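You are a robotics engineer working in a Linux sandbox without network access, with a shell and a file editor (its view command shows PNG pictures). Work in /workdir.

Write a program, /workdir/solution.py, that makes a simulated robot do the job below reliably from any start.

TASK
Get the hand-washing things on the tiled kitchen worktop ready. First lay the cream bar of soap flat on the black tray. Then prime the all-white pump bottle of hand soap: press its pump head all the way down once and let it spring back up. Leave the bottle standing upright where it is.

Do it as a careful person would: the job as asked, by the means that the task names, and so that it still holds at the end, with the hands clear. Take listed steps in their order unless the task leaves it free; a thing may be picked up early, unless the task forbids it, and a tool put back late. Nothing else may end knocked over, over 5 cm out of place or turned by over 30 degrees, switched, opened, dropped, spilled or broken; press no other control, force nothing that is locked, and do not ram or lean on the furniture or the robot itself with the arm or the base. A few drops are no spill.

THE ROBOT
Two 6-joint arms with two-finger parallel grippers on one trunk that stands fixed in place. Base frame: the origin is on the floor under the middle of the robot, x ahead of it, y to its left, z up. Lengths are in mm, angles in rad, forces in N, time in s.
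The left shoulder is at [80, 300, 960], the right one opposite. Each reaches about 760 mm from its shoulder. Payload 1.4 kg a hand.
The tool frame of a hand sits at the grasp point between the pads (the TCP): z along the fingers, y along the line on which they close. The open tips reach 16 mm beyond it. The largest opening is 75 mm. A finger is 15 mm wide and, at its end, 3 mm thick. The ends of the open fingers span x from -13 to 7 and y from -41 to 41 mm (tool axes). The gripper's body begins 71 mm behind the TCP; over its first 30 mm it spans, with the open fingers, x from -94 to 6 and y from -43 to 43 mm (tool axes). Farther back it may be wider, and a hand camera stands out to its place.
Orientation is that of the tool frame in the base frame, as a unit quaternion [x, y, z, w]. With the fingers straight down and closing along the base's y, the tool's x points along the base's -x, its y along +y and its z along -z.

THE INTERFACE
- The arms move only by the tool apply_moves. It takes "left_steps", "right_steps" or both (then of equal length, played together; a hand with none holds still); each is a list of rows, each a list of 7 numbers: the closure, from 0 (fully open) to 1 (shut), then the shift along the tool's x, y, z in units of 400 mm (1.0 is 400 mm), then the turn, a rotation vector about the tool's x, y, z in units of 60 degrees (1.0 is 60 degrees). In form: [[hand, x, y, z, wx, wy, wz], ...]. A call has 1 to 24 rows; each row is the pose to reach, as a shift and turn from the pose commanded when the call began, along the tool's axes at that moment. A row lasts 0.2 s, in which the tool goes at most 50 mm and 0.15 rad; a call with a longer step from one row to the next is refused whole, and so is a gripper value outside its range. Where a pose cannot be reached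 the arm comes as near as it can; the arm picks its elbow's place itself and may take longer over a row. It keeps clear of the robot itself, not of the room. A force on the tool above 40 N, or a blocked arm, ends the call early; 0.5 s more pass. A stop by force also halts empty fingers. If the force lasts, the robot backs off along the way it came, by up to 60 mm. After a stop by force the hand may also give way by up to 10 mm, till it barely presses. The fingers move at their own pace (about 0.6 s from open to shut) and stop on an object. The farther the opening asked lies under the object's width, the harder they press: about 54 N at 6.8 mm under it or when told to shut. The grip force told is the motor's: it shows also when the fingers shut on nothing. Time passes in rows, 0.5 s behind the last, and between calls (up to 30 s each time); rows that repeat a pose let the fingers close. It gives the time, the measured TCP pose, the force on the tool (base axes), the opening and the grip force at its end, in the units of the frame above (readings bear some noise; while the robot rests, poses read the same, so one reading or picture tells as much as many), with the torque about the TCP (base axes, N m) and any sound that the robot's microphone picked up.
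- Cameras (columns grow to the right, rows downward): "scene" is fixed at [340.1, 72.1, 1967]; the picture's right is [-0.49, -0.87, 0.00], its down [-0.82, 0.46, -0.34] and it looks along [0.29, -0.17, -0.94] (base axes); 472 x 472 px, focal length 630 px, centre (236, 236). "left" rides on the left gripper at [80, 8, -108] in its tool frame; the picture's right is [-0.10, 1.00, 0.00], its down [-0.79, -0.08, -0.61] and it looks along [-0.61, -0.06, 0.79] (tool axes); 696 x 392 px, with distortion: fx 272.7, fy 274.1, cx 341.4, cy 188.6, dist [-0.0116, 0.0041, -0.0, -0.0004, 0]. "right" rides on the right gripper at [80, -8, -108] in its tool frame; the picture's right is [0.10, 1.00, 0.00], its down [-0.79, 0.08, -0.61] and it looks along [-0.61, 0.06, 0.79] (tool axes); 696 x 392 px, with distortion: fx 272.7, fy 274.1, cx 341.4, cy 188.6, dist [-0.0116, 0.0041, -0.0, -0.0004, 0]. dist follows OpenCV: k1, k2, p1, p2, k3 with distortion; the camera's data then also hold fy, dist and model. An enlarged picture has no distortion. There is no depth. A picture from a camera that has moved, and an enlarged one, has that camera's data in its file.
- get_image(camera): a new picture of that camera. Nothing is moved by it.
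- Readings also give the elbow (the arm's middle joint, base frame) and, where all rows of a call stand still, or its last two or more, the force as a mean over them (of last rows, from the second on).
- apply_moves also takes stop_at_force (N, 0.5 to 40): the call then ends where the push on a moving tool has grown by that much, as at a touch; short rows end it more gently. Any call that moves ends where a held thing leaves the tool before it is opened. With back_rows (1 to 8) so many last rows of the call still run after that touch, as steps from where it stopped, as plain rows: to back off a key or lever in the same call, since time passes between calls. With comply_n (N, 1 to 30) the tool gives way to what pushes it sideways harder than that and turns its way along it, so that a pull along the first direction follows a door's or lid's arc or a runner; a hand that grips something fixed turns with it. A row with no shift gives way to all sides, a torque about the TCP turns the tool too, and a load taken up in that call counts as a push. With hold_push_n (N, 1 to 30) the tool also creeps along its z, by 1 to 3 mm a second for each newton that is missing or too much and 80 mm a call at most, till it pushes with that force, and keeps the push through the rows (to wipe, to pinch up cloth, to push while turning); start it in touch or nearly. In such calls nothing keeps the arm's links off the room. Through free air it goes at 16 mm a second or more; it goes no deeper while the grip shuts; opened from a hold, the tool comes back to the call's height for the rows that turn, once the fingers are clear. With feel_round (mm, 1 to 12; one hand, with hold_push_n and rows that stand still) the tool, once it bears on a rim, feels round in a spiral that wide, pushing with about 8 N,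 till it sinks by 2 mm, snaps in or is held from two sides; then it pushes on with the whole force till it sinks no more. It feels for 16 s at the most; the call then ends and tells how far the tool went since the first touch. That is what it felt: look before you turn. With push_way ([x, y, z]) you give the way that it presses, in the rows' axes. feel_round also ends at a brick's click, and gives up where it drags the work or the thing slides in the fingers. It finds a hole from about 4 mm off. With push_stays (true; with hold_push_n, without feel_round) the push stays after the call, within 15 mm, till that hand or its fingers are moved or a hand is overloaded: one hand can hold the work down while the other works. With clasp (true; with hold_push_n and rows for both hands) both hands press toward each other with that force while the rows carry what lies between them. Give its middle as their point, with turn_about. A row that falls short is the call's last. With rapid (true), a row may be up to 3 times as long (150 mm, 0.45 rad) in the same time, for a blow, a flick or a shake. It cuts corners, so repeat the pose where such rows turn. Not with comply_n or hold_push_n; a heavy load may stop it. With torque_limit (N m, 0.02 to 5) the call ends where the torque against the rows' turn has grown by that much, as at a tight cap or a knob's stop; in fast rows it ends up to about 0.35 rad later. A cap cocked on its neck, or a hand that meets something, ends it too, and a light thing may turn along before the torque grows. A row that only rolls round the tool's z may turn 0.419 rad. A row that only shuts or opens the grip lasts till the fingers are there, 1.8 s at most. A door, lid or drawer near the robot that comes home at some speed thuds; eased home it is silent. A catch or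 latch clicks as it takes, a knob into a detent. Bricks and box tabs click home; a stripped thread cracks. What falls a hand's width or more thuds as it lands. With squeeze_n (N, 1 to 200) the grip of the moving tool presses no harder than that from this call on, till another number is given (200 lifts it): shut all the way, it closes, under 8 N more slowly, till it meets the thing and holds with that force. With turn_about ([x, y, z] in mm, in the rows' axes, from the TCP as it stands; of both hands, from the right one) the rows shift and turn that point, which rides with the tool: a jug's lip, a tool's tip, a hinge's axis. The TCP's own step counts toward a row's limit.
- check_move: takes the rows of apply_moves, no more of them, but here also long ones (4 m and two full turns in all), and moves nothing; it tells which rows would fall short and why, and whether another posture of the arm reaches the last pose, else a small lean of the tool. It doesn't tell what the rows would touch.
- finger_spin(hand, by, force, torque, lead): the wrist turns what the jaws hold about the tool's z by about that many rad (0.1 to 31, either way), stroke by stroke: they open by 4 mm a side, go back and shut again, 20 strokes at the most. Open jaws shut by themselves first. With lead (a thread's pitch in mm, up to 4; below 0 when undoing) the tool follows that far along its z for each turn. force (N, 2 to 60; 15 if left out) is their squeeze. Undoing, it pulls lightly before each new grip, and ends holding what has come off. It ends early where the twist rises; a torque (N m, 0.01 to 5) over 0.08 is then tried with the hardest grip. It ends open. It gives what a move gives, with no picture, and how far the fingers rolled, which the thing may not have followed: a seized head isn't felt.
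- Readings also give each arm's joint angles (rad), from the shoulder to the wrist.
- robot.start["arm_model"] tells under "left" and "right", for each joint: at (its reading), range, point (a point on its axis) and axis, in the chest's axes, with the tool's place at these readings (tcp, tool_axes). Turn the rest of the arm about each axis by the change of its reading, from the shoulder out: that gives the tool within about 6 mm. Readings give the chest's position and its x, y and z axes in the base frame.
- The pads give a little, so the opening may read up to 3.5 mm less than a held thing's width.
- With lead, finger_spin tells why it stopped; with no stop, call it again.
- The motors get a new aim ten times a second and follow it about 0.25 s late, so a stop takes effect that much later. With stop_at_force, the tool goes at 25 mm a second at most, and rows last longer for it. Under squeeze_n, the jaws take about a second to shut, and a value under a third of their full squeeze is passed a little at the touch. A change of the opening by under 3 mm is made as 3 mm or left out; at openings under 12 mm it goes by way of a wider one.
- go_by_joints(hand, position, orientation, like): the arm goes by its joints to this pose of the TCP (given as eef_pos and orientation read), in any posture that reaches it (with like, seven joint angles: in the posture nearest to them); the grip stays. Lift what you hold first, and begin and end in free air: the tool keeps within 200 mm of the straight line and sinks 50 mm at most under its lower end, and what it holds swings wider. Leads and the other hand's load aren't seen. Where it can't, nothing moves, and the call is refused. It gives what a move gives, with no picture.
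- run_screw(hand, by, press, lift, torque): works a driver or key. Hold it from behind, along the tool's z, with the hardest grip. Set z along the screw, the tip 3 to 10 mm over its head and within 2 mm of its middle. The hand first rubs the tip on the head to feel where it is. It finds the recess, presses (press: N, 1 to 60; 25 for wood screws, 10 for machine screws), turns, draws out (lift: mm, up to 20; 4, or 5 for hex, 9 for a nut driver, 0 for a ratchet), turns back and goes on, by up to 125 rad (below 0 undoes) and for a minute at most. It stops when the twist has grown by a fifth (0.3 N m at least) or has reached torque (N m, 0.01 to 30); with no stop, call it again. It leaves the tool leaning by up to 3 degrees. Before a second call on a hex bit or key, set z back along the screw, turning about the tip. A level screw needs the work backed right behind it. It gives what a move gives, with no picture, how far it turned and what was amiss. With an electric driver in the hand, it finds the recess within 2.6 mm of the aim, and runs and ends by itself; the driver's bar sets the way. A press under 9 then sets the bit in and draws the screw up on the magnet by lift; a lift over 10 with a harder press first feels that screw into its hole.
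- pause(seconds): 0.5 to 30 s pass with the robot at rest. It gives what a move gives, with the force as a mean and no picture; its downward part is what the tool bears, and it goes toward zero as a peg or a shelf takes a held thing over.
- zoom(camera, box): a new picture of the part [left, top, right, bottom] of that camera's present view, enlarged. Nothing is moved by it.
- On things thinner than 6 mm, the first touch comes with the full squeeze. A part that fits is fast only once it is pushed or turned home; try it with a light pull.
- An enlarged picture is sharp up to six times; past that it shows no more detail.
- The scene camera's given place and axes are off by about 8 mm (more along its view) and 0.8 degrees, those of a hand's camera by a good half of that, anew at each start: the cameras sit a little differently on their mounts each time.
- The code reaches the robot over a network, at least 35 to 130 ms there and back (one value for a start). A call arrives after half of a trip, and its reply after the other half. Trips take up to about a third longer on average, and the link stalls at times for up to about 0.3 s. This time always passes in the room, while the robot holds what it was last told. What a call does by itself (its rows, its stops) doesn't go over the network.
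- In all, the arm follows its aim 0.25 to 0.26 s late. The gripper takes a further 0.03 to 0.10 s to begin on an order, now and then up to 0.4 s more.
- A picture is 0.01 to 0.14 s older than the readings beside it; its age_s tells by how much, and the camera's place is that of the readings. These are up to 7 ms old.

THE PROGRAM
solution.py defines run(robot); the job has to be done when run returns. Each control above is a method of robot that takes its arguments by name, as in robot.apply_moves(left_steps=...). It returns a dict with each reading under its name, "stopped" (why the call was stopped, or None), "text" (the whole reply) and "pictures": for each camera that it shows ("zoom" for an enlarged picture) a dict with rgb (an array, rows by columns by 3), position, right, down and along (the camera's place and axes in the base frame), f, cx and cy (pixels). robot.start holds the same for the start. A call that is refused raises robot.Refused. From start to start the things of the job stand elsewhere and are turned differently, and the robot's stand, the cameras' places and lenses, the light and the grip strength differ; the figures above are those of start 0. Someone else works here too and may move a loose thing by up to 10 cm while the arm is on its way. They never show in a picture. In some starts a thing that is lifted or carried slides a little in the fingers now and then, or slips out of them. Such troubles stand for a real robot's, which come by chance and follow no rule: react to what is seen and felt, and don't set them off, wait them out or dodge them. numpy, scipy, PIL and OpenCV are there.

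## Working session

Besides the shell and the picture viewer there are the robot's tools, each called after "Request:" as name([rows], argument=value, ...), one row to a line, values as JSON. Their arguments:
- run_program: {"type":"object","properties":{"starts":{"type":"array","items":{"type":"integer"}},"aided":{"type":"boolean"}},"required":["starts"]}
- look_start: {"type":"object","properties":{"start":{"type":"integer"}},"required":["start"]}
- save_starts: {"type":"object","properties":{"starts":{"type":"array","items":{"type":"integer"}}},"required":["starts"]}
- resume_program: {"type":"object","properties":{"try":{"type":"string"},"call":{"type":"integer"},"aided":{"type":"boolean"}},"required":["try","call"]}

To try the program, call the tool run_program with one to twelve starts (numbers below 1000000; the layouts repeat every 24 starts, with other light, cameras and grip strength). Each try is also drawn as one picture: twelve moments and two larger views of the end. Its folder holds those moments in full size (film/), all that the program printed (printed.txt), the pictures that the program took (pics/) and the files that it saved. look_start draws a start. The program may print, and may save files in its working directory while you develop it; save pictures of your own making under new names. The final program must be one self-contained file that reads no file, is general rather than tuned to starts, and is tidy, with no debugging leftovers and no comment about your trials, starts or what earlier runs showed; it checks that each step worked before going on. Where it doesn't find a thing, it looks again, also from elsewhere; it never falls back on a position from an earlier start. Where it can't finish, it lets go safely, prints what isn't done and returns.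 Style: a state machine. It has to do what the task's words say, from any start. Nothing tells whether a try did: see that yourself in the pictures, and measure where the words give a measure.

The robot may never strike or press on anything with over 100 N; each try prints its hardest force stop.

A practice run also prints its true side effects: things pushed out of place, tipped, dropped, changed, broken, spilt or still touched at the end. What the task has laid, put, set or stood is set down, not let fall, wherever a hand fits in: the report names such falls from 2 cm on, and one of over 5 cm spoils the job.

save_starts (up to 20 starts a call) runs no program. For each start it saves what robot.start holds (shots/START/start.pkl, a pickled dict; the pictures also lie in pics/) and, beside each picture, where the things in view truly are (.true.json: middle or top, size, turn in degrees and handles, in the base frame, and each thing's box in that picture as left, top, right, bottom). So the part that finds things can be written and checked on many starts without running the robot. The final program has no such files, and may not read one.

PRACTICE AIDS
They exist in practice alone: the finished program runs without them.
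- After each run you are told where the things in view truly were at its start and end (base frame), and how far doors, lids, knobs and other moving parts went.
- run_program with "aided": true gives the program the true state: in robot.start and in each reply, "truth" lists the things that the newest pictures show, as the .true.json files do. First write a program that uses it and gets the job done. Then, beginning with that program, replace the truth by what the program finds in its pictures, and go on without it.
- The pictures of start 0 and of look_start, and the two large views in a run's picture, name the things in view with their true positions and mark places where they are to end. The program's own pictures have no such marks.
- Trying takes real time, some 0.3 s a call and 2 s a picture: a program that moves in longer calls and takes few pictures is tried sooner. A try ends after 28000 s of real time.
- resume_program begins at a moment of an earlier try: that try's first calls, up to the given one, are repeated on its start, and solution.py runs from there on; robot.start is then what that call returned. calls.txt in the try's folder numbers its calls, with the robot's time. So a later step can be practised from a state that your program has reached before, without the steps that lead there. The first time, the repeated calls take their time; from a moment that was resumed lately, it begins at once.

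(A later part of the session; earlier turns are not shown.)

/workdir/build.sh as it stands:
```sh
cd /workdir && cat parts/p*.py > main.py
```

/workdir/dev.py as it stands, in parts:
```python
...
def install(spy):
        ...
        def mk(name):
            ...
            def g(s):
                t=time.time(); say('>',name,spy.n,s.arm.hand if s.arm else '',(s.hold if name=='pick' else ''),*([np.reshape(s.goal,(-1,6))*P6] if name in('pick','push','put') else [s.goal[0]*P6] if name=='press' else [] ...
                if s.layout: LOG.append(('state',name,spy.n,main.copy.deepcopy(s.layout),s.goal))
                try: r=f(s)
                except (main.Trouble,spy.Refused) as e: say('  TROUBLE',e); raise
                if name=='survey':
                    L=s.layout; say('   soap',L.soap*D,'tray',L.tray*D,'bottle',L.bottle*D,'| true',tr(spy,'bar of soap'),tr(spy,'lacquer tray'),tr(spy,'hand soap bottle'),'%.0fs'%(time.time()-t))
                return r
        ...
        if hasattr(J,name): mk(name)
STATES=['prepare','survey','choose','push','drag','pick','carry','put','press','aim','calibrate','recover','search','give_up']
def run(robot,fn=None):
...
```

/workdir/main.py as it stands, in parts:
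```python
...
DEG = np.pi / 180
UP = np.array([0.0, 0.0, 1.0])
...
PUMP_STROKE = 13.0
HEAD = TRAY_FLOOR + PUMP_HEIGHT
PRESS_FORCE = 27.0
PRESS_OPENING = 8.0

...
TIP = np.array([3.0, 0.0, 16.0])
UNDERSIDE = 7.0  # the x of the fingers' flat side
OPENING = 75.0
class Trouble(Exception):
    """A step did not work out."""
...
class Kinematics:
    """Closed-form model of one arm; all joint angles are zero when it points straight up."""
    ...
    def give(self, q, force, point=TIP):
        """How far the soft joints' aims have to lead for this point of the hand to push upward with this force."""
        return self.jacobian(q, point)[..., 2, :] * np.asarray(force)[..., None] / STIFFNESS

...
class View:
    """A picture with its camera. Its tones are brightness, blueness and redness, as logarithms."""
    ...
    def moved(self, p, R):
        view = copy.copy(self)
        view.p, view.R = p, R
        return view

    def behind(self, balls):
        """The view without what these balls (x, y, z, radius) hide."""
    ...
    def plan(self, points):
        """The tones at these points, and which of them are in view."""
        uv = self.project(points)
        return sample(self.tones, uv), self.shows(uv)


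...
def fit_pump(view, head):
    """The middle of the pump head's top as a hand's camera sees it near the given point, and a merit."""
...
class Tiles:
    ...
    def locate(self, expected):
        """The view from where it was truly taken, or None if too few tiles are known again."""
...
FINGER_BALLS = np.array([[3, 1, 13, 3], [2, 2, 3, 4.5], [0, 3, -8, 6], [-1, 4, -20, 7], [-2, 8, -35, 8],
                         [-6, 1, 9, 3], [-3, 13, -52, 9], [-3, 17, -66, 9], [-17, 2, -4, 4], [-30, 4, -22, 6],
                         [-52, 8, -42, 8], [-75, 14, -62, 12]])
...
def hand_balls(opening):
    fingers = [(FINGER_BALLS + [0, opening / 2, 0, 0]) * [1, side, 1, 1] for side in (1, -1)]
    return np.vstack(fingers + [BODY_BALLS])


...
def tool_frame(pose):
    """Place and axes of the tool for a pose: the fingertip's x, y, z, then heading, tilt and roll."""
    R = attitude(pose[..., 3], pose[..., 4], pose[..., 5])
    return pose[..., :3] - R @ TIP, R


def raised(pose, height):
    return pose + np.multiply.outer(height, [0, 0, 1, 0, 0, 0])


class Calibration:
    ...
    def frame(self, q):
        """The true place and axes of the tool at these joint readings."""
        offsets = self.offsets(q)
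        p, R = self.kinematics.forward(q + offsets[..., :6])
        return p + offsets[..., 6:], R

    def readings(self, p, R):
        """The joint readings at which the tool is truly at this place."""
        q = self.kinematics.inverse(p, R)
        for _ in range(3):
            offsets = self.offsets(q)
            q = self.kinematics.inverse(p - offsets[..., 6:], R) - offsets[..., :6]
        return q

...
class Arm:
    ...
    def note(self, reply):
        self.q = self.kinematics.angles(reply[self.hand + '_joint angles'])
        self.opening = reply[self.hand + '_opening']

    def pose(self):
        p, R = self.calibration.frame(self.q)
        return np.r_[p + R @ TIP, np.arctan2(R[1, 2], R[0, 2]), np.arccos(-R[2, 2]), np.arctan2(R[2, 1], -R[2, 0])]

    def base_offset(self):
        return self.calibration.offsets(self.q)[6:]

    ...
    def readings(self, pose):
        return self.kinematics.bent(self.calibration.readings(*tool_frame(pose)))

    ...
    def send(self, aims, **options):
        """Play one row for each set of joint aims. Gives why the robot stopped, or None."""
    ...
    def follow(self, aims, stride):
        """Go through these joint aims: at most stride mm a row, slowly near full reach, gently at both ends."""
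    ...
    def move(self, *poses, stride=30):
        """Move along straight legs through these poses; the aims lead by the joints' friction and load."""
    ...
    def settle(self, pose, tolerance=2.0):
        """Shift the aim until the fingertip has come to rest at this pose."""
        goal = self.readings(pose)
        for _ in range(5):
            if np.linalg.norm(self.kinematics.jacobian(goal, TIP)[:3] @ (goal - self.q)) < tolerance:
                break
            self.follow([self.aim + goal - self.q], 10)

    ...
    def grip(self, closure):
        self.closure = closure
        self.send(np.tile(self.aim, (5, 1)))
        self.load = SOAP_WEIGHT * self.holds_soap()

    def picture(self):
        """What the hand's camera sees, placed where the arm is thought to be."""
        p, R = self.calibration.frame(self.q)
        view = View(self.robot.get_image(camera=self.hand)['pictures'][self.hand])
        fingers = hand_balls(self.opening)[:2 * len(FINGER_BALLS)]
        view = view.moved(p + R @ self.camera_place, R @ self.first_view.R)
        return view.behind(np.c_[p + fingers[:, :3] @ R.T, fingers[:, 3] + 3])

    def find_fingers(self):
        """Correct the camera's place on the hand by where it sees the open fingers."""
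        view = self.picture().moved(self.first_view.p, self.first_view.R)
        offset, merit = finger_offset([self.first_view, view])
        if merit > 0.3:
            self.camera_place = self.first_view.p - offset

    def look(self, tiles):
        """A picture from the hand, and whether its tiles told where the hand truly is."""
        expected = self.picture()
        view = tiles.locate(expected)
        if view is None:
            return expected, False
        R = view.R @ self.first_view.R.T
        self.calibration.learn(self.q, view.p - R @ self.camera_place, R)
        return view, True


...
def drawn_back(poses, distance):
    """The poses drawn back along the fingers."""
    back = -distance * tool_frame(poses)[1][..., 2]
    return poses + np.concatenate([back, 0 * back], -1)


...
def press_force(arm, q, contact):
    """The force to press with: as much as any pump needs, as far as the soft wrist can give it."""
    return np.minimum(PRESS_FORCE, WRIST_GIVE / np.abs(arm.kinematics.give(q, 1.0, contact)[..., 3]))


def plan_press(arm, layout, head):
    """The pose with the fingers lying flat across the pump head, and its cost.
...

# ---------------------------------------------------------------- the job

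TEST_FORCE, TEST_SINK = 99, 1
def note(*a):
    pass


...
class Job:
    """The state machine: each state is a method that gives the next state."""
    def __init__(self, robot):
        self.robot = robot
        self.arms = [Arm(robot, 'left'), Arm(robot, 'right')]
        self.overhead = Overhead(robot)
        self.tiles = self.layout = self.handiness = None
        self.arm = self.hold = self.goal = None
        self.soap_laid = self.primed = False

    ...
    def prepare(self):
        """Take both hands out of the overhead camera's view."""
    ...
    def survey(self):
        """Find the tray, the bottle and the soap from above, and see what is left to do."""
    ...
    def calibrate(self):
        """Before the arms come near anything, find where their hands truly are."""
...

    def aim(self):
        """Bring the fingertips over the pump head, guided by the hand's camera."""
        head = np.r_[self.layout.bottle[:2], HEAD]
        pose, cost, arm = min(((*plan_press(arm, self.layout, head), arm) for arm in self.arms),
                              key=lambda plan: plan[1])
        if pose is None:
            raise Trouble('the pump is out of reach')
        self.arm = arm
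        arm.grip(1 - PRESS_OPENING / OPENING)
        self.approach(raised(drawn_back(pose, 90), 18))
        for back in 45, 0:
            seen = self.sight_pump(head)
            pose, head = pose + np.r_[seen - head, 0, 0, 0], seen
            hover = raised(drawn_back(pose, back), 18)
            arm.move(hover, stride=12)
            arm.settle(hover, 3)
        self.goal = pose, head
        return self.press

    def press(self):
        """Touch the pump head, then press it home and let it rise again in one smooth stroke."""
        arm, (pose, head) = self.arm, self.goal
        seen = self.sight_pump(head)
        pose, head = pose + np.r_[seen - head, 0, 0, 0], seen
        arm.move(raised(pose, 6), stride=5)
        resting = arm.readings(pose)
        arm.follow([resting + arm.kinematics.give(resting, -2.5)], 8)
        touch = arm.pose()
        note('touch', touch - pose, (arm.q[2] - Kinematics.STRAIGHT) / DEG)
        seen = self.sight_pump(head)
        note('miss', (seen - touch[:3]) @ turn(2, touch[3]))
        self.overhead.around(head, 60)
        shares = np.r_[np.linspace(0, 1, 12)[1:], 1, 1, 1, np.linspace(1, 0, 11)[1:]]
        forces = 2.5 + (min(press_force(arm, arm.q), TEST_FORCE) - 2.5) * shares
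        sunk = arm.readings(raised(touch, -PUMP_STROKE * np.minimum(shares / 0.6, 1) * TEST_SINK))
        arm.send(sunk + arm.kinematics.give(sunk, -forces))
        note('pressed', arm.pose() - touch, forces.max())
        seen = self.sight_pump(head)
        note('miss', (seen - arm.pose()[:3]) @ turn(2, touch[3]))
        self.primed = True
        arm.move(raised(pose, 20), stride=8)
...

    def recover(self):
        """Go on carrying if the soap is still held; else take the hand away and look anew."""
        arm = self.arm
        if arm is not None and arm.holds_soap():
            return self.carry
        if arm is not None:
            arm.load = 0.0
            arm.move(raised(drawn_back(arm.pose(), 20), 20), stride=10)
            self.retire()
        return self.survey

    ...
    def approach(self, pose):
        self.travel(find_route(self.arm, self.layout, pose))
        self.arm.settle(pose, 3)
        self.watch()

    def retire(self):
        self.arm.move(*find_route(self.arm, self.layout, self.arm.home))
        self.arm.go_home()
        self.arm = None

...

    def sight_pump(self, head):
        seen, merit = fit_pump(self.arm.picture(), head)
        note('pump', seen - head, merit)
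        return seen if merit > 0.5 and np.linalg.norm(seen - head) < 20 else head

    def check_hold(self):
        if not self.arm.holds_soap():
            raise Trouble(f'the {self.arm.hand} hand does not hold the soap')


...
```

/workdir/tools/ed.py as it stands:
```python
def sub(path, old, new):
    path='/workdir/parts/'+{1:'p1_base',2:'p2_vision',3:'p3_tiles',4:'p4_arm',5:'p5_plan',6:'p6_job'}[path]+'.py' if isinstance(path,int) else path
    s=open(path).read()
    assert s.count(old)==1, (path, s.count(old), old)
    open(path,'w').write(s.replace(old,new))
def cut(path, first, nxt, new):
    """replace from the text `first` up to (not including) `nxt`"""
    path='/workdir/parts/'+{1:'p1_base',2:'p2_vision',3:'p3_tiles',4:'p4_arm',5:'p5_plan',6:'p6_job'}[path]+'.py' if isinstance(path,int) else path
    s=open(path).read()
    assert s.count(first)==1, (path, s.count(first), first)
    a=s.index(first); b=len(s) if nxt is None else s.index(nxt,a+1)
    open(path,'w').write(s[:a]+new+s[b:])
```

```bash
cd /workdir/tools && python3 - <<'E'
from ed import *
cut(4,"    def picture(self):","    def find_fingers(self):",'''    def picture(self):
        """What the hand's camera sees, placed where the arm is thought to be."""
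        p, R = self.calibration.frame(self.q)
        view = View(self.robot.get_image(camera=self.hand)['pictures'][self.hand])
        return view.moved(p + R @ self.camera_place, R @ self.first_view.R)

''')
sub(4,'''        expected = self.picture()
        view = tiles.locate(expected)
''','''        p, R = self.calibration.frame(self.q)
        fingers = hand_balls(self.opening)[:2 * len(FINGER_BALLS)]
        expected = self.picture().behind(np.c_[p + fingers[:, :3] @ R.T, fingers[:, 3] + 3])
        view = tiles.locate(expected)
''')
cut(6,"    def aim(self):","    def recover(self):",'''    def aim(self):
        """Bring the fingers over the pump head, guided by the hand's camera."""
        self.pump = Pump(self.layout.bottle)
        pose, _, arm = min(((*plan_press(arm, self.layout, self.pump.head), arm) for arm in self.arms),
                           key=lambda plan: plan[1])
        if pose is None:
            raise Trouble('the pump is out of reach')
        self.arm, self.goal = arm, pose - np.r_[self.pump.head, 0, 0, 0]
        arm.grip(1 - PRESS_OPENING / OPENING)
        self.approach(self.over_pump(110, 18))
        for back in 60, 0:
            self.pump.sight(arm.picture())
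            arm.move(self.over_pump(back, 18), stride=12)
            arm.settle(self.over_pump(back, 18), 3)
        return self.touch

    def touch(self):
        """Rest the fingers lightly on the pump head, and see that they cover it."""
        arm = self.arm
        self.pump.sight(arm.picture())
        for _ in range(3):
            resting = arm.readings(self.over_pump(0, 0))
            arm.move(self.over_pump(0, 6), stride=5)
            arm.follow([resting + arm.kinematics.give(resting, -TOUCH_FORCE)], 8)
            note('touch', arm.pose() - self.over_pump(0, 0), (arm.q[2] - Kinematics.STRAIGHT) / DEG)
            if arm.pose()[2] < self.over_pump(0, -14)[2]:
                raise Trouble('the fingers have missed the pump head')
            wanted = TIP - self.goal[:3] @ tool_frame(self.goal)[1]
            contact = self.pump.under_fingers(arm)
            note('contact', np.round(contact, 1).tolist(), np.round(wanted, 1).tolist())
            if abs(contact[1]) < 3 and wanted[2] - 14 < contact[2] < min(wanted[2] + 8, TIP[2]):
                return self.press
            arm.move(self.over_pump(0, 10), stride=8)
            arm.settle(self.over_pump(0, 10))
        raise Trouble('the fingers do not come to lie on the pump head')

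    def press(self):
        """Press the pump home and let it rise again in one smooth stroke."""
        arm, touch, contact = self.arm, self.arm.pose(), self.pump.contact
        steady = min(press_force(arm, arm.q, contact), TEST_FORCE)
        forces = np.r_[np.linspace(TOUCH_FORCE, steady, 11)[1:], min(1.17 * steady, PRESS_FORCE, TEST_FORCE),
                       np.linspace(steady, TOUCH_FORCE, 13)]
        sunk = arm.readings(raised(touch, -np.interp(forces, [TOUCH_FORCE, 17], [0, PUMP_STROKE - 1])))
        stopped = arm.send(sunk + arm.kinematics.give(sunk, -forces, contact))
        self.primed = True
        note('pressed', arm.pose() - touch, steady, forces.max(), stopped)
        note('contact', np.round(self.pump.under_fingers(arm), 1).tolist())
        arm.move(raised(touch, 20), stride=8)
        arm.move(self.over_pump(110, 20), stride=15)
        self.retire()
        return self.survey

''')
cut(6,"    def sight_pump(self, head):","    def check_hold(self):",'''    def over_pump(self, back, height):
        """The pose for pressing, drawn back along the fingers and raised."""
        return raised(drawn_back(self.goal + np.r_[self.pump.head, 0, 0, 0], back), height)

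''')
sub(6,"# ---------------------------------------------------------------- the job\n",'''class Pump:
    """The middle of the pump head's top, as the pictures from a hand tell it ever better."""

    def __init__(self, bottle):
        self.head, self.doubt = np.r_[bottle[:2], HEAD], np.diag([5.0, 5.0, 12.0]) ** 2
        self.contact = None

    def direction(self, view):
        seen, merit = fit_pump(view, self.head)
        note('pump', seen - self.head, merit)
        if merit < 0.4:
            raise Trouble('the pump head is not where it was')
        return (seen - view.p) / np.linalg.norm(seen - view.p)

    def sight(self, view):
        ray = self.direction(view)
        across = np.eye(3) - np.outer(ray, ray)
        self.doubt = np.linalg.inv(np.linalg.inv(self.doubt + 2 * np.eye(3)) + across)
        self.head = self.head + self.doubt @ across @ (view.p - self.head)

    def under_fingers(self, arm):
        """Where the head lies under the fingers that rest on it, in the tool frame."""
        p, R = arm.calibration.frame(arm.q)
        ray = self.direction(arm.picture()) @ R
        self.contact = arm.camera_place + ray * (UNDERSIDE - arm.camera_place[0]) / min(ray[0], -0.1)
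        self.head = p + R @ self.contact + UP
        return self.contact


# ---------------------------------------------------------------- the job
''')
sub(6,"self.arm = self.hold = self.goal = None","self.arm = self.hold = self.pump = self.goal = None")
sub(1,"PRESS_FORCE = 27.0\n","TOUCH_FORCE = 2.5\nPRESS_FORCE = 27.0\n")
sub('/workdir/dev.py',"[s.goal[0]*P6] if name=='press'","[s.goal*P6] if name=='press'")
sub('/workdir/dev.py',"'press','aim'","'press','touch','aim'")
E
cd .. && sh build.sh && cat > tools/exp_press.py <<'E'
import sys
sys.path.insert(0,'/workdir')
import dev,pickle,main
from main import *
def exp(robot):
    J=Job(robot); J.prepare(); J.survey(); J.calibrate(); J.aim(); J.touch(); J.press()
def run(robot):
    dev.run(robot,exp)
E
cp tools/exp_press.py solution.py
```

```text
(no output)
```

Request:
run_program(starts=[3,0,22,14], aided=true)

```text
start 3: the program ran to its end; ended at 85 s after 63 calls; force stops 0; side effects: none; picture: runs/033_start3/film.png
truly, at the start (base frame, mm): bar of soap middle [633.0, 73.0, 892.0], turned 159.0 degrees; tea tray top [655.0, -214.0, 885.0], turned -99.0 degrees; hand soap pump middle [648.0, -255.0, 1050.0], slid to -0.0 (shut 0.0, open 13.0); left burner knob middle [507.0, -430.0, 780.0], turned to 0.0 degrees (shut 0.0, open 150.0); rear burner knob middle [507.0, -430.0, 700.0], turned to -0.0 degrees (shut 0.0, open 150.0); hand soap bottle middle [647.0, -263.0, 957.0], turned 171.0 degrees; lacquer tray middle [655.0, -214.0, 889.0], turned -99.0 degrees; chopstick drawer middle [702.0, -61.0, 767.0], slid to 0.0 (shut 0.0, open 400.0); right sink cupboard door middle [523.0, 448.0, 505.0], turned to 0.0 degrees (shut 0.0, open 100.0); fish grill drawer middle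 [602.0, -655.0, 704.0], slid to 0.0 (shut 0.0, open 320.0)
truly, at the end (base frame, mm): bar of soap middle [633.0, 73.0, 892.0], turned 159.0 degrees; tea tray top [655.0, -214.0, 885.0], turned -99.0 degrees; hand soap pump middle [648.0, -255.0, 1050.0], slid to -0.0 (shut 0.0, open 13.0); left burner knob middle [507.0, -430.0, 780.0], turned to 0.0 degrees (shut 0.0, open 150.0); hand soap bottle middle [647.0, -263.0, 957.0], turned 171.0 degrees; lacquer tray middle [655.0, -214.0, 889.0], turned -99.0 degrees; rear burner knob middle [507.0, -430.0, 700.0], turned to -0.0 degrees (shut 0.0, open 150.0)
truly, parts that move: hand soap pump slides from 0 (shut) to 13 (open) mm: -0 at the start, -0 to 1.3 on the way, -0 at the end; left burner knob turns from 0 (shut) to 150 (open) degrees: 0 at the start, 0 to 0 on the way, 0 at the end; rear burner knob turns from 0 (shut) to 150 (open) degrees: -0 at the start, -0 to -0 on the way, -0 at the end; chopstick drawer slides from 0 (shut) to 400 (open) mm: 0 at the start, 0 to 0 on the way, 0 at the end; right sink cupboard door turns from 0 (shut) to 100 (open) degrees: 0 at the start, 0 to 0 on the way, 0 at the end; fish grill drawer slides from 0 (shut) to 320 (open) mm: 0 at the start, 0 to 0 on the way, 0 at the end

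start 0: the program ran to its end; ended at 83 s after 64 calls; force stops 0; side effects: hand soap tipped; hand soap was pushed out of place; picture: runs/033_start0/film.png
truly, at the start (base frame, mm): bar of soap middle [654.0, 75.0, 892.0], turned -56.0 degrees; tea tray top [729.0, -204.0, 885.0], turned 86.0 degrees; hand soap pump middle [732.0, -162.0, 1050.0], slid to -0.0 (shut 0.0, open 13.0); left burner knob middle [507.0, -430.0, 780.0], turned to -0.0 degrees (shut 0.0, open 150.0); rear burner knob middle [507.0, -430.0, 700.0], turned to 0.0 degrees (shut 0.0, open 150.0); lacquer tray middle [729.0, -204.0, 889.0], turned 86.0 degrees; hand soap bottle middle [732.0, -154.0, 957.0], turned -3.0 degrees; chopstick drawer middle [702.0, -61.0, 767.0], slid to 0.0 (shut 0.0, open 400.0); right sink cupboard door middle [523.0, 448.0, 505.0], turned to 0.0 degrees (shut 0.0, open 100.0); fish grill drawer middle [602.0, -655.0, 704.0], slid to 0.0 (shut 0.0, open 320.0)
truly, at the end (base frame, mm): bar of soap middle [654.0, 75.0, 892.0], turned -56.0 degrees; tea tray top [729.0, -204.0, 885.0], turned 86.0 degrees; hand soap pump middle [486.0, -141.0, 898.0], slid to -0.0 (shut 0.0, open 13.0); left burner knob middle [507.0, -430.0, 780.0], turned to -0.0 degrees (shut 0.0, open 150.0); hand soap bottle middle [578.0, -136.0, 914.0], turned 178.0 degrees; rear burner knob middle [507.0, -430.0, 700.0], turned to 0.0 degrees (shut 0.0, open 150.0); lacquer tray middle [729.0, -204.0, 889.0], turned 86.0 degrees
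truly, parts that move: hand soap pump slides from 0 (shut) to 13 (open) mm: -0 at the start, -0 to 1 on the way, -0 at the end; left burner knob turns from 0 (shut) to 150 (open) degrees: -0 at the start, -0 to -0 on the way, -0 at the end; rear burner knob turns from 0 (shut) to 150 (open) degrees: 0 at the start, 0 to 0 on the way, 0 at the end; chopstick drawer slides from 0 (shut) to 400 (open) mm: 0 at the start, 0 to 0 on the way, 0 at the end; right sink cupboard door turns from 0 (shut) to 100 (open) degrees: 0 at the start, 0 to 0 on the way, 0 at the end; fish grill drawer slides from 0 (shut) to 320 (open) mm: 0 at the start, 0 to 0 on the way, 0 at the end

start 22: the program ran to its end; ended at 72 s after 50 calls; force stops 0; side effects: none; picture: runs/033_start22/film.png
truly, at the start (base frame, mm): bar of soap middle [688.0, 101.0, 892.0], turned -12.0 degrees; tea tray top [794.0, -136.0, 885.0], turned -77.0 degrees; hand soap pump middle [804.0, -177.0, 1050.0], slid to -0.0 (shut 0.0, open 13.0); left burner knob middle [507.0, -480.0, 780.0], turned to 0.0 degrees (shut 0.0, open 150.0); rear burner knob middle [507.0, -480.0, 700.0], turned to 0.0 degrees (shut 0.0, open 150.0); chopstick drawer middle [702.0, -111.0, 767.0], slid to 0.0 (shut 0.0, open 400.0); right sink cupboard door middle [523.0, 398.0, 505.0], turned to 0.0 degrees (shut 0.0, open 100.0); lacquer tray middle [794.0, -136.0, 889.0], turned -77.0 degrees; hand soap bottle middle [806.0, -185.0, 957.0], turned -166.0 degrees
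truly, at the end (base frame, mm): bar of soap middle [688.0, 101.0, 892.0], turned -12.0 degrees; tea tray top [794.0, -136.0, 885.0], turned -77.0 degrees; hand soap pump middle [804.0, -177.0, 1050.0], slid to -0.0 (shut 0.0, open 13.0); left burner knob middle [507.0, -480.0, 780.0], turned to 0.0 degrees (shut 0.0, open 150.0); rear burner knob middle [507.0, -480.0, 700.0], turned to 0.0 degrees (shut 0.0, open 150.0)
truly, parts that move: hand soap pump slides from 0 (shut) to 13 (open) mm: -0 at the start, -0 to 1.6 on the way, -0 at the end; left burner knob turns from 0 (shut) to 150 (open) degrees: 0 at the start, 0 to 0 on the way, 0 at the end; rear burner knob turns from 0 (shut) to 150 (open) degrees: 0 at the start, 0 to 0 on the way, 0 at the end; chopstick drawer slides from 0 (shut) to 400 (open) mm: 0 at the start, 0 to 0 on the way, 0 at the end; right sink cupboard door turns from 0 (shut) to 100 (open) degrees: 0 at the start, 0 to 0 on the way, 0 at the end

start 14: the program ran to its end; ended at 69 s after 51 calls; force stops 0; side effects: hand soap tipped; hand soap was pushed out of place; picture: runs/033_start14/film.png
truly, at the start (base frame, mm): bar of soap middle [765.0, 109.0, 892.0], turned -111.0 degrees; tea tray top [699.0, -100.0, 885.0], turned -10.0 degrees; hand soap pump middle [740.0, -107.0, 1050.0], slid to -0.0 (shut 0.0, open 13.0); left burner knob middle [507.0, -430.0, 780.0], turned to 0.0 degrees (shut 0.0, open 150.0); rear burner knob middle [507.0, -430.0, 700.0], turned to -0.0 degrees (shut 0.0, open 150.0); lacquer tray middle [699.0, -100.0, 889.0], turned -10.0 degrees; chopstick drawer middle [702.0, -61.0, 767.0], slid to 0.0 (shut 0.0, open 400.0); hand soap bottle middle [748.0, -108.0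, 957.0], turned -100.0 degrees; right sink cupboard door middle [523.0, 448.0, 505.0], turned to 0.0 degrees (shut 0.0, open 100.0); fish grill drawer middle [602.0, -655.0, 704.0], slid to 0.0 (shut 0.0, open 320.0)
truly, at the end (base frame, mm): bar of soap middle [765.0, 109.0, 892.0], turned -111.0 degrees; tea tray top [699.0, -100.0, 885.0], turned -10.0 degrees; hand soap pump middle [559.0, -77.0, 934.0], slid to -0.0 (shut 0.0, open 13.0); left burner knob middle [507.0, -430.0, 780.0], turned to 0.0 degrees (shut 0.0, open 150.0); rear burner knob middle [507.0, -430.0, 700.0], turned to -0.0 degrees (shut 0.0, open 150.0); hand soap bottle middle [651.0, -92.0, 924.0], turned -100.0 degrees; lacquer tray middle [699.0, -100.0, 889.0], turned -10.0 degrees
truly, parts that move: hand soap pump slides from 0 (shut) to 13 (open) mm: -0 at the start, -0 to 2.3 on the way, -0 at the end; left burner knob turns from 0 (shut) to 150 (open) degrees: 0 at the start, 0 to 0 on the way, 0 at the end; rear burner knob turns from 0 (shut) to 150 (open) degrees: -0 at the start, -0 to -0 on the way, -0 at the end; chopstick drawer slides from 0 (shut) to 400 (open) mm: 0 at the start, 0 to 0 on the way, 0 at the end; right sink cupboard door turns from 0 (shut) to 100 (open) degrees: 0 at the start, 0 to 0 on the way, 0 at the end; fish grill drawer slides from 0 (shut) to 320 (open) mm: 0 at the start, 0 to 0 on the way, 0 at the end
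```

```bash
cd /workdir && for d in runs/033*; do echo $d; sed -n '/^> aim/,$p' $d/trace.txt | grep -v 'watch\|^ *[0-9]*       \[' | cut -c1-200; done
```

```text
runs/033_start0
> aim 34  
   grip 35 right 0.89 8.6
   settle 43 [ 1.1  0.8 -9.1] -> [-0.9 -1.6 -0.2 -0.  -0.3 -0.2] 5
    45 pump [ 3.9 -3.6 -6.3] 0.72
   settle 47 [-1.1  0.8 -6.2] -> [ 0.9 -0.3 -0.3 -0.1 -0.5 -0. ] 1
    48 pump [-0.3  0.   2.2] 0.73
   settle 54 [ 0.8  0.8 -5.1] -> [ 0.7 -0.3 -1.5 -0.1 -0.2  0. ] 5
> touch 54 right 
    55 pump [12.1  3.2  8.7] 0.69
    57 touch [-1.6 -0.9  0.5  0.1 -0.2 -0.2] 39.93
    58 pump [12.   2.7  5.8] 0.64
    58 contact [7.0, 1.8, -7.6] [7.0, 0.0, -14.0]
> press 58 right  [29.9  1.9  4.   3.7 90.   0. ]
   STOP 59 stopped in row 13 (right hand): the arm was blocked (hand on something outside); the commanded pose is now the
    59 pressed [0.  1.8 6.5 0.1 3.9 0.3] 19.68 23.03 stopped in row 13 (right hand): the arm was blocked (hand on something outside); the commanded pose is now the measured one
    60 pump [ 4.4  1.9 -2.1] 0.58
    60 contact [7.0, 2.9, 6.1]
runs/033_start14
> aim 30  
   grip 31 right 0.89 8.0
   settle 35 [-0.3  0.7 -3.8] -> [ 0.2  1.3 -2.   0.1 -0.1  0.1] 1
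    37 pump [-3.8  2.2  3.2] 0.73
   settle 39 [-1.2  0.1 -3.3] -> [ 1.3 -1.2 -0.9  0.2 -0.2 -0.3] 1
    40 pump [-0.2 -3.  -0.1] 0.65
   settle 41 [-0.8  0.8 -2.6] -> [-0.8  0.8 -2.6  0.1 -0.2 -0.3] 0
> touch 41 right 
    42 pump [10.1  1.6  3.7] 0.56
    44 touch [ 0.2  0.4 -3.6 -0.2  0.  -0.1] 32.36
    45 pump [6.7 0.5 1.1] 0.67
    45 contact [7.0, 0.9, -10.2] [7.0, -0.0, -10.0]
> press 45 right  [ 25.2  -6.4   4.  -14.2  90.    0. ]
   STOP 46 stopped in row 13 (right hand): the arm was blocked (hand on something outside); the commanded pose is now the
    46 pressed [-0.8  4.6 12.9  0.4  4.2  3.9] 22.3 26.09 stopped in row 13 (right hand): the arm was blocked (hand on something outside); the commanded pose is now the measured one
    47 pump [6.4 0.9 8.4] 0.56
    47 contact [7.0, -0.9, 0.2]
runs/033_start22
> aim 28  
   grip 29 right 0.89 8.9
   settle 33 [-0.7 -0.4 -5.7] -> [ 1.  -0.1 -0.   0.1  0.2 -0.1] 1
    35 pump [ 5.1 -1.4  3.7] 0.76
   settle 37 [-0.1  0.3 -5.6] -> [ 0.3  0.3 -1.3  0.1 -0.2  0.3] 1
    38 pump [-1.7 -4.3 -0.7] 0.66
   settle 40 [ 0.2  0.4 -4.1] -> [-0.3  0.3 -0.4 -0.  -0.2 -0.1] 1
> touch 40 right 
    41 pump [13.7  1.2  7.8] 0.69
    43 touch [ 0.6  1.7 -2.4  0.1  0.1 -0. ] 29.61
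    44 pump [12.4  2.5  7.4] 0.69
    44 contact [7.0, -1.0, 2.0] [7.8, 0.0, 1.9]
> press 44 right  [13.6  1.9  5.8  8.  94.   0. ]
    45 pressed [-1.  -0.3 -1.7  0.  -0.2 -0.2] 17.86 20.9 None
    46 pump [10.1  1.6  6. ] 0.66
    46 contact [7.0, -0.9, 2.1]
runs/033_start3
> aim 38  
   grip 39 right 0.89 7.0
   settle 45 [ 0.1 -0.8 -6.2] -> [ 1.4  0.2 -2.4  0.1 -0.1 -0.1] 1
    47 pump [ 7.7 -5.2 -4.5] 0.48
   settle 50 [ 0.2 -0.4 -5.5] -> [ 1.4  0.2 -1.4 -0.   0.  -0.2] 2
    51 pump [ 3.2 -3.1  3.8] 0.65
   settle 53 [-0.4  0.7 -5.2] -> [ 1.1  0.7 -1.3  0.2 -0.2 -0.4] 1
> touch 53 right 
    54 pump [ 9.6 -8.4  7.6] 0.58
    56 touch [-0.9  1.7  0.4  0.1 -0.3 -0.3] 64.73
    57 pump [ 7.  -4.2  4.7] 0.58
    57 contact [7.0, 0.3, -9.6] [7.4, 0.0, -14.0]
> press 57 right  [ 22.5 -20.    3.4 -41.7  88.    0. ]
    58 pressed [ 0.1 -0.3 -0.7 -0.1  0.7  0.7] 27.0 27.0 None
    59 pump [ 7.1 -5.2  3.7] 0.6
    59 contact [7.0, 0.5, -8.9]
```

```bash
cd /workdir; ls; ls tools; ls runs | tail -20; wc -l parts/*; cat build.sh; cat parts/p1*.py
```

```text
__pycache__
build.sh
dev.py
kin.py
main.py
parts
pics
reg.py
runs
shots
solution.py
start0
tools
view
xp.py
a_.py
blk.py
blk2.py
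cal.py
data.py
e_.py
ed.py
exp_press.py
ffit.py
fitjoint.py
fric.py
ftest.py
lay.py
layouts.pkl
lg.py
mont.py
off.py
ov.py
plantest.py
presstest.py
puttest.py
pv.py
regtest.py
sol_dev.py
sp.py
vtest.py
026_start0
027_start2
028_start2
029_start22
029_start3
030_start22
030_start3
031_start2
031_start26
031_start27
031_start3
031_start50
031_start51
031_start74
031_start75
032_start3
033_start0
033_start14
033_start22
033_start3
  209 parts/p1_base.py
  298 parts/p2_vision.py
  130 parts/p3_tiles.py
  216 parts/p4_arm.py
  366 parts/p5_plan.py
  409 parts/p6_job.py
 1628 total
cd /workdir && cat parts/p*.py > main.py
"""Lay the bar of soap flat on the tray, then prime the pump bottle with one full stroke.

Places are kept in the frame of the overhead camera. Each arm is tied to that frame by
finding the worktop's tile pattern in its own camera. Lengths are in mm, angles in rad.
"""
import copy
import itertools
from dataclasses import dataclass

import cv2
import numpy as np
from scipy.optimize import least_squares, minimize
from scipy.spatial.transform import Rotation

DEG = np.pi / 180
UP = np.array([0.0, 0.0, 1.0])

# The worktop and the things on it.
TOP = 880.0
FRONT = 520.0
BACK = 1000.0
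SOAP_HALF = np.array([37.5, 24.0])
SOAP_HEIGHT = 24.0
SOAP_CORNER = 10.0
SOAP_WEIGHT = 0.8
TRAY_HALF = np.array([150.0, 100.0])
TRAY_CORNER = 18.0
TRAY_FLOOR = TOP + 5
TRAY_RIM = TOP + 18
TRAY_WALL = 6.0
BOTTLE_HALF = np.array([25.0, 25.0])
BOTTLE_HEIGHT = 120.0
PUMP_HEIGHT = 172.0
PUMP_RADIUS = 11.5
SPOUT = 45.0
PUMP_STROKE = 13.0
HEAD = TRAY_FLOOR + PUMP_HEIGHT
TOUCH_FORCE = 2.5
PRESS_FORCE = 27.0
PRESS_OPENING = 8.0

# The arm: links from the shoulder to the wrist, and places in the tool frame.
LINKS = np.array([[0.0, 0.0, 264.0], [-60.0, 0.0, 245.0], [0.0, 0.0, 74.0]])
SHOULDER = np.array([20.0, 0.0, 0.0])
WRIST_TO_TCP = np.array([44.0, 0.0, 166.0])
STIFFNESS = np.array([80e3, 80e3, 80e3, 10e3, 10e3, 10e3])  # N mm / rad
PLAY = np.radians([0.15, 1.0, 0.3, 0.4, 0.2, 0.2])  # how far friction keeps a joint behind its aim
LEAST_BEND = 0.28  # a straighter arm truly reaches no farther, and strays from its readings
WRIST_GIVE = 0.44  # a joint that stays farther from its aim counts as blocked
TIP = np.array([3.0, 0.0, 16.0])
UNDERSIDE = 7.0  # the x of the fingers' flat side
OPENING = 75.0


class Trouble(Exception):
    """A step did not work out."""


# ---------------------------------------------------------------- geometry

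def turn(axis, angle):
    """Rotation matrices about the x (0), y (1) or z (2) axis."""
    angle = np.asarray(angle, float)
    i, j = (axis + 1) % 3, (axis + 2) % 3
    R = np.zeros(angle.shape + (3, 3))
    R[..., axis, axis] = 1
    R[..., i, i] = R[..., j, j] = np.cos(angle)
    R[..., j, i] = np.sin(angle)
    R[..., i, j] = -np.sin(angle)
    return R


def apply(R, v):
    return np.einsum('...ij,...j->...i', R, v)


def transposed(R):
    return np.swapaxes(R, -1, -2)


def matrix(rotvec):
    rotvec = np.asarray(rotvec, float)
    return Rotation.from_rotvec(rotvec.reshape(-1, 3)).as_matrix().reshape(rotvec.shape + (3,))


def rotvec(R):
    return Rotation.from_matrix(R.reshape(-1, 3, 3)).as_rotvec().reshape(R.shape[:-1])


def attitude(heading, tilt, roll=0.0):
    """Tool axes for fingers that lean by tilt from straight down toward heading."""
    return turn(2, heading) @ turn(1, np.pi - np.asarray(tilt)) @ turn(2, roll)


def level(heading):
    """The level unit vector with this heading."""
    heading = np.asarray(heading, float)
    return np.stack([np.cos(heading), np.sin(heading), 0 * heading], -1)


def half_turns(angle):
    """The angle less whole half turns, between -90 and 90 degrees."""
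    return (angle + np.pi / 2) % np.pi - np.pi / 2


def combinations(*values):
    """All combinations of the values, as one flat array for each."""
    return [a.ravel() for a in np.meshgrid(*values, indexing='ij')]


def local(place, points):
    """Level coordinates of points along and across a thing at place = (x, y, yaw)."""
    place = np.asarray(place, float)
    d = points[..., :2] - place[..., :2]
    c, s = np.cos(place[..., 2]), np.sin(place[..., 2])
    return np.stack([c * d[..., 0] + s * d[..., 1], c * d[..., 1] - s * d[..., 0]], -1)


def placed(place, points):
    """Points given relative to a thing at place = (x, y, yaw), in the base frame."""
    place = np.asarray(place, float)
    return apply(turn(2, place[..., 2]), points) + place * [1, 1, 0]


def outside(uv, half, corner):
    """Signed distance from a rectangle with rounded corners."""
    d = np.abs(uv) - half + corner
    return np.linalg.norm(np.maximum(d, 0), axis=-1) + np.minimum(d.max(-1), 0) - corner


def outline(half, corner, z=0.0, steps=4):
    """Corner points of a level rectangle with rounded corners."""
    arcs = []
    for k, sign in enumerate(([1, 1], [-1, 1], [-1, -1], [1, -1])):
        arc = corner * level((k + np.linspace(0, 1, steps)) * np.pi / 2)
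        arcs.append(arc + np.r_[(half - corner) * sign, z])
    return np.concatenate(arcs)


class Kinematics:
    """Closed-form model of one arm; all joint angles are zero when it points straight up."""
    JOINTS = [0, 1, 3, 4, 5, 6]
    ZERO = np.array([0, 0, 0, 0, np.pi / 2, 0])
    STRAIGHT = np.arctan2(-LINKS[1, 0], LINKS[1, 2])

    def __init__(self, start, hand):
        model = start['arm_model'][hand]
        mirror = np.sign(model['axis'][0][2])
        self.sign = np.array([mirror, 1, 1, 1, mirror, mirror])
        self.base = np.r_[model['point'][0][:2], model['point'][1][2]] + start['chest position']
        ends = [self.angles(end) for end in np.transpose(model['range'])]
        self.low, self.high = np.min(ends, 0), np.max(ends, 0)
        self.low[2] = self.STRAIGHT + LEAST_BEND

    def angles(self, readings):
        return (np.asarray(readings)[self.JOINTS] - self.ZERO) * self.sign

    def chain(self, q):
        """Tool place and axes, and a point on each joint's axis with its direction."""
        yaw = turn(2, q[..., 0])
        points = [np.broadcast_to(self.base, q.shape[:-1] + (3,)), self.base + yaw @ SHOULDER]
        for link, pitch in zip(LINKS, np.moveaxis(np.cumsum(q[..., 1:4], -1), -1, 0)):
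            frame = yaw @ turn(1, pitch)
            points.append(points[-1] + frame @ link)
        R = frame @ turn(0, q[..., 4]) @ turn(2, q[..., 5])
        axes = [yaw[..., 2]] + 3 * [yaw[..., 1]] + [frame[..., 0], R[..., 2]]
        return points[-1] + R @ WRIST_TO_TCP, R, np.stack(points + points[-1:], -2), np.stack(axes, -2)

    def forward(self, q):
        return self.chain(q)[:2]

    def jacobian(self, q, point=np.zeros(3)):
        p, R, points, axes = self.chain(q)
        lever = (p + apply(R, point))[..., None, :] - points
        return transposed(np.concatenate([np.cross(axes, lever), axes], -1))

    def inverse(self, p, R):
        """Joint angles for a tool pose, with the elbow up; straight where it is too far."""
        wrist = p - R @ WRIST_TO_TCP - self.base
        yaw = np.arctan2(wrist[..., 1], wrist[..., 0])
        M = turn(2, -yaw) @ R
        pitch = np.arctan2(M[..., 0, 2], M[..., 2, 2]) % (2 * np.pi)
        swing = -np.arcsin(np.clip(M[..., 1, 2], -1, 1))
        roll = np.arctan2(M[..., 1, 0], M[..., 1, 1])
        out = np.hypot(wrist[..., 0], wrist[..., 1]) - SHOULDER[0] - LINKS[2, 2] * np.sin(pitch)
        rise = wrist[..., 2] - LINKS[2, 2] * np.cos(pitch)
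        upper, fore = np.linalg.norm(LINKS[:2], axis=1)
        bend = np.arccos(np.clip((out ** 2 + rise ** 2 - upper ** 2 - fore ** 2) / (2 * upper * fore), -1, 1))
        shoulder = np.arctan2(out, rise) - np.arctan2(fore * np.sin(bend), upper + fore * np.cos(bend))
        elbow = bend + self.STRAIGHT
        return np.stack([yaw, shoulder, elbow, pitch - shoulder - elbow, swing, roll], -1)

    def bent(self, q):
        """The posture with the elbow kept from straight and the hand's height and attitude as they are."""
        return q + np.multiply.outer(np.maximum(self.low[2] - q[..., 2], 0), [0, -0.49, 1, -0.51, 0, 0])

    def give(self, q, force, point=TIP):
        """How far the soft joints' aims have to lead for this point of the hand to push upward with this force."""
        return self.jacobian(q, point)[..., 2, :] * np.asarray(force)[..., None] / STIFFNESS

    def slack(self, q):
        """How far the joints are from their limits."""
        return np.minimum(q - self.low, self.high - q).min(-1)

    def bearing(self, p):
        return np.arctan2(p[..., 1] - self.base[1], p[..., 0] - self.base[0])

    def distance(self, p):
        return np.linalg.norm(p[..., :2] - self.base[:2], axis=-1)
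```

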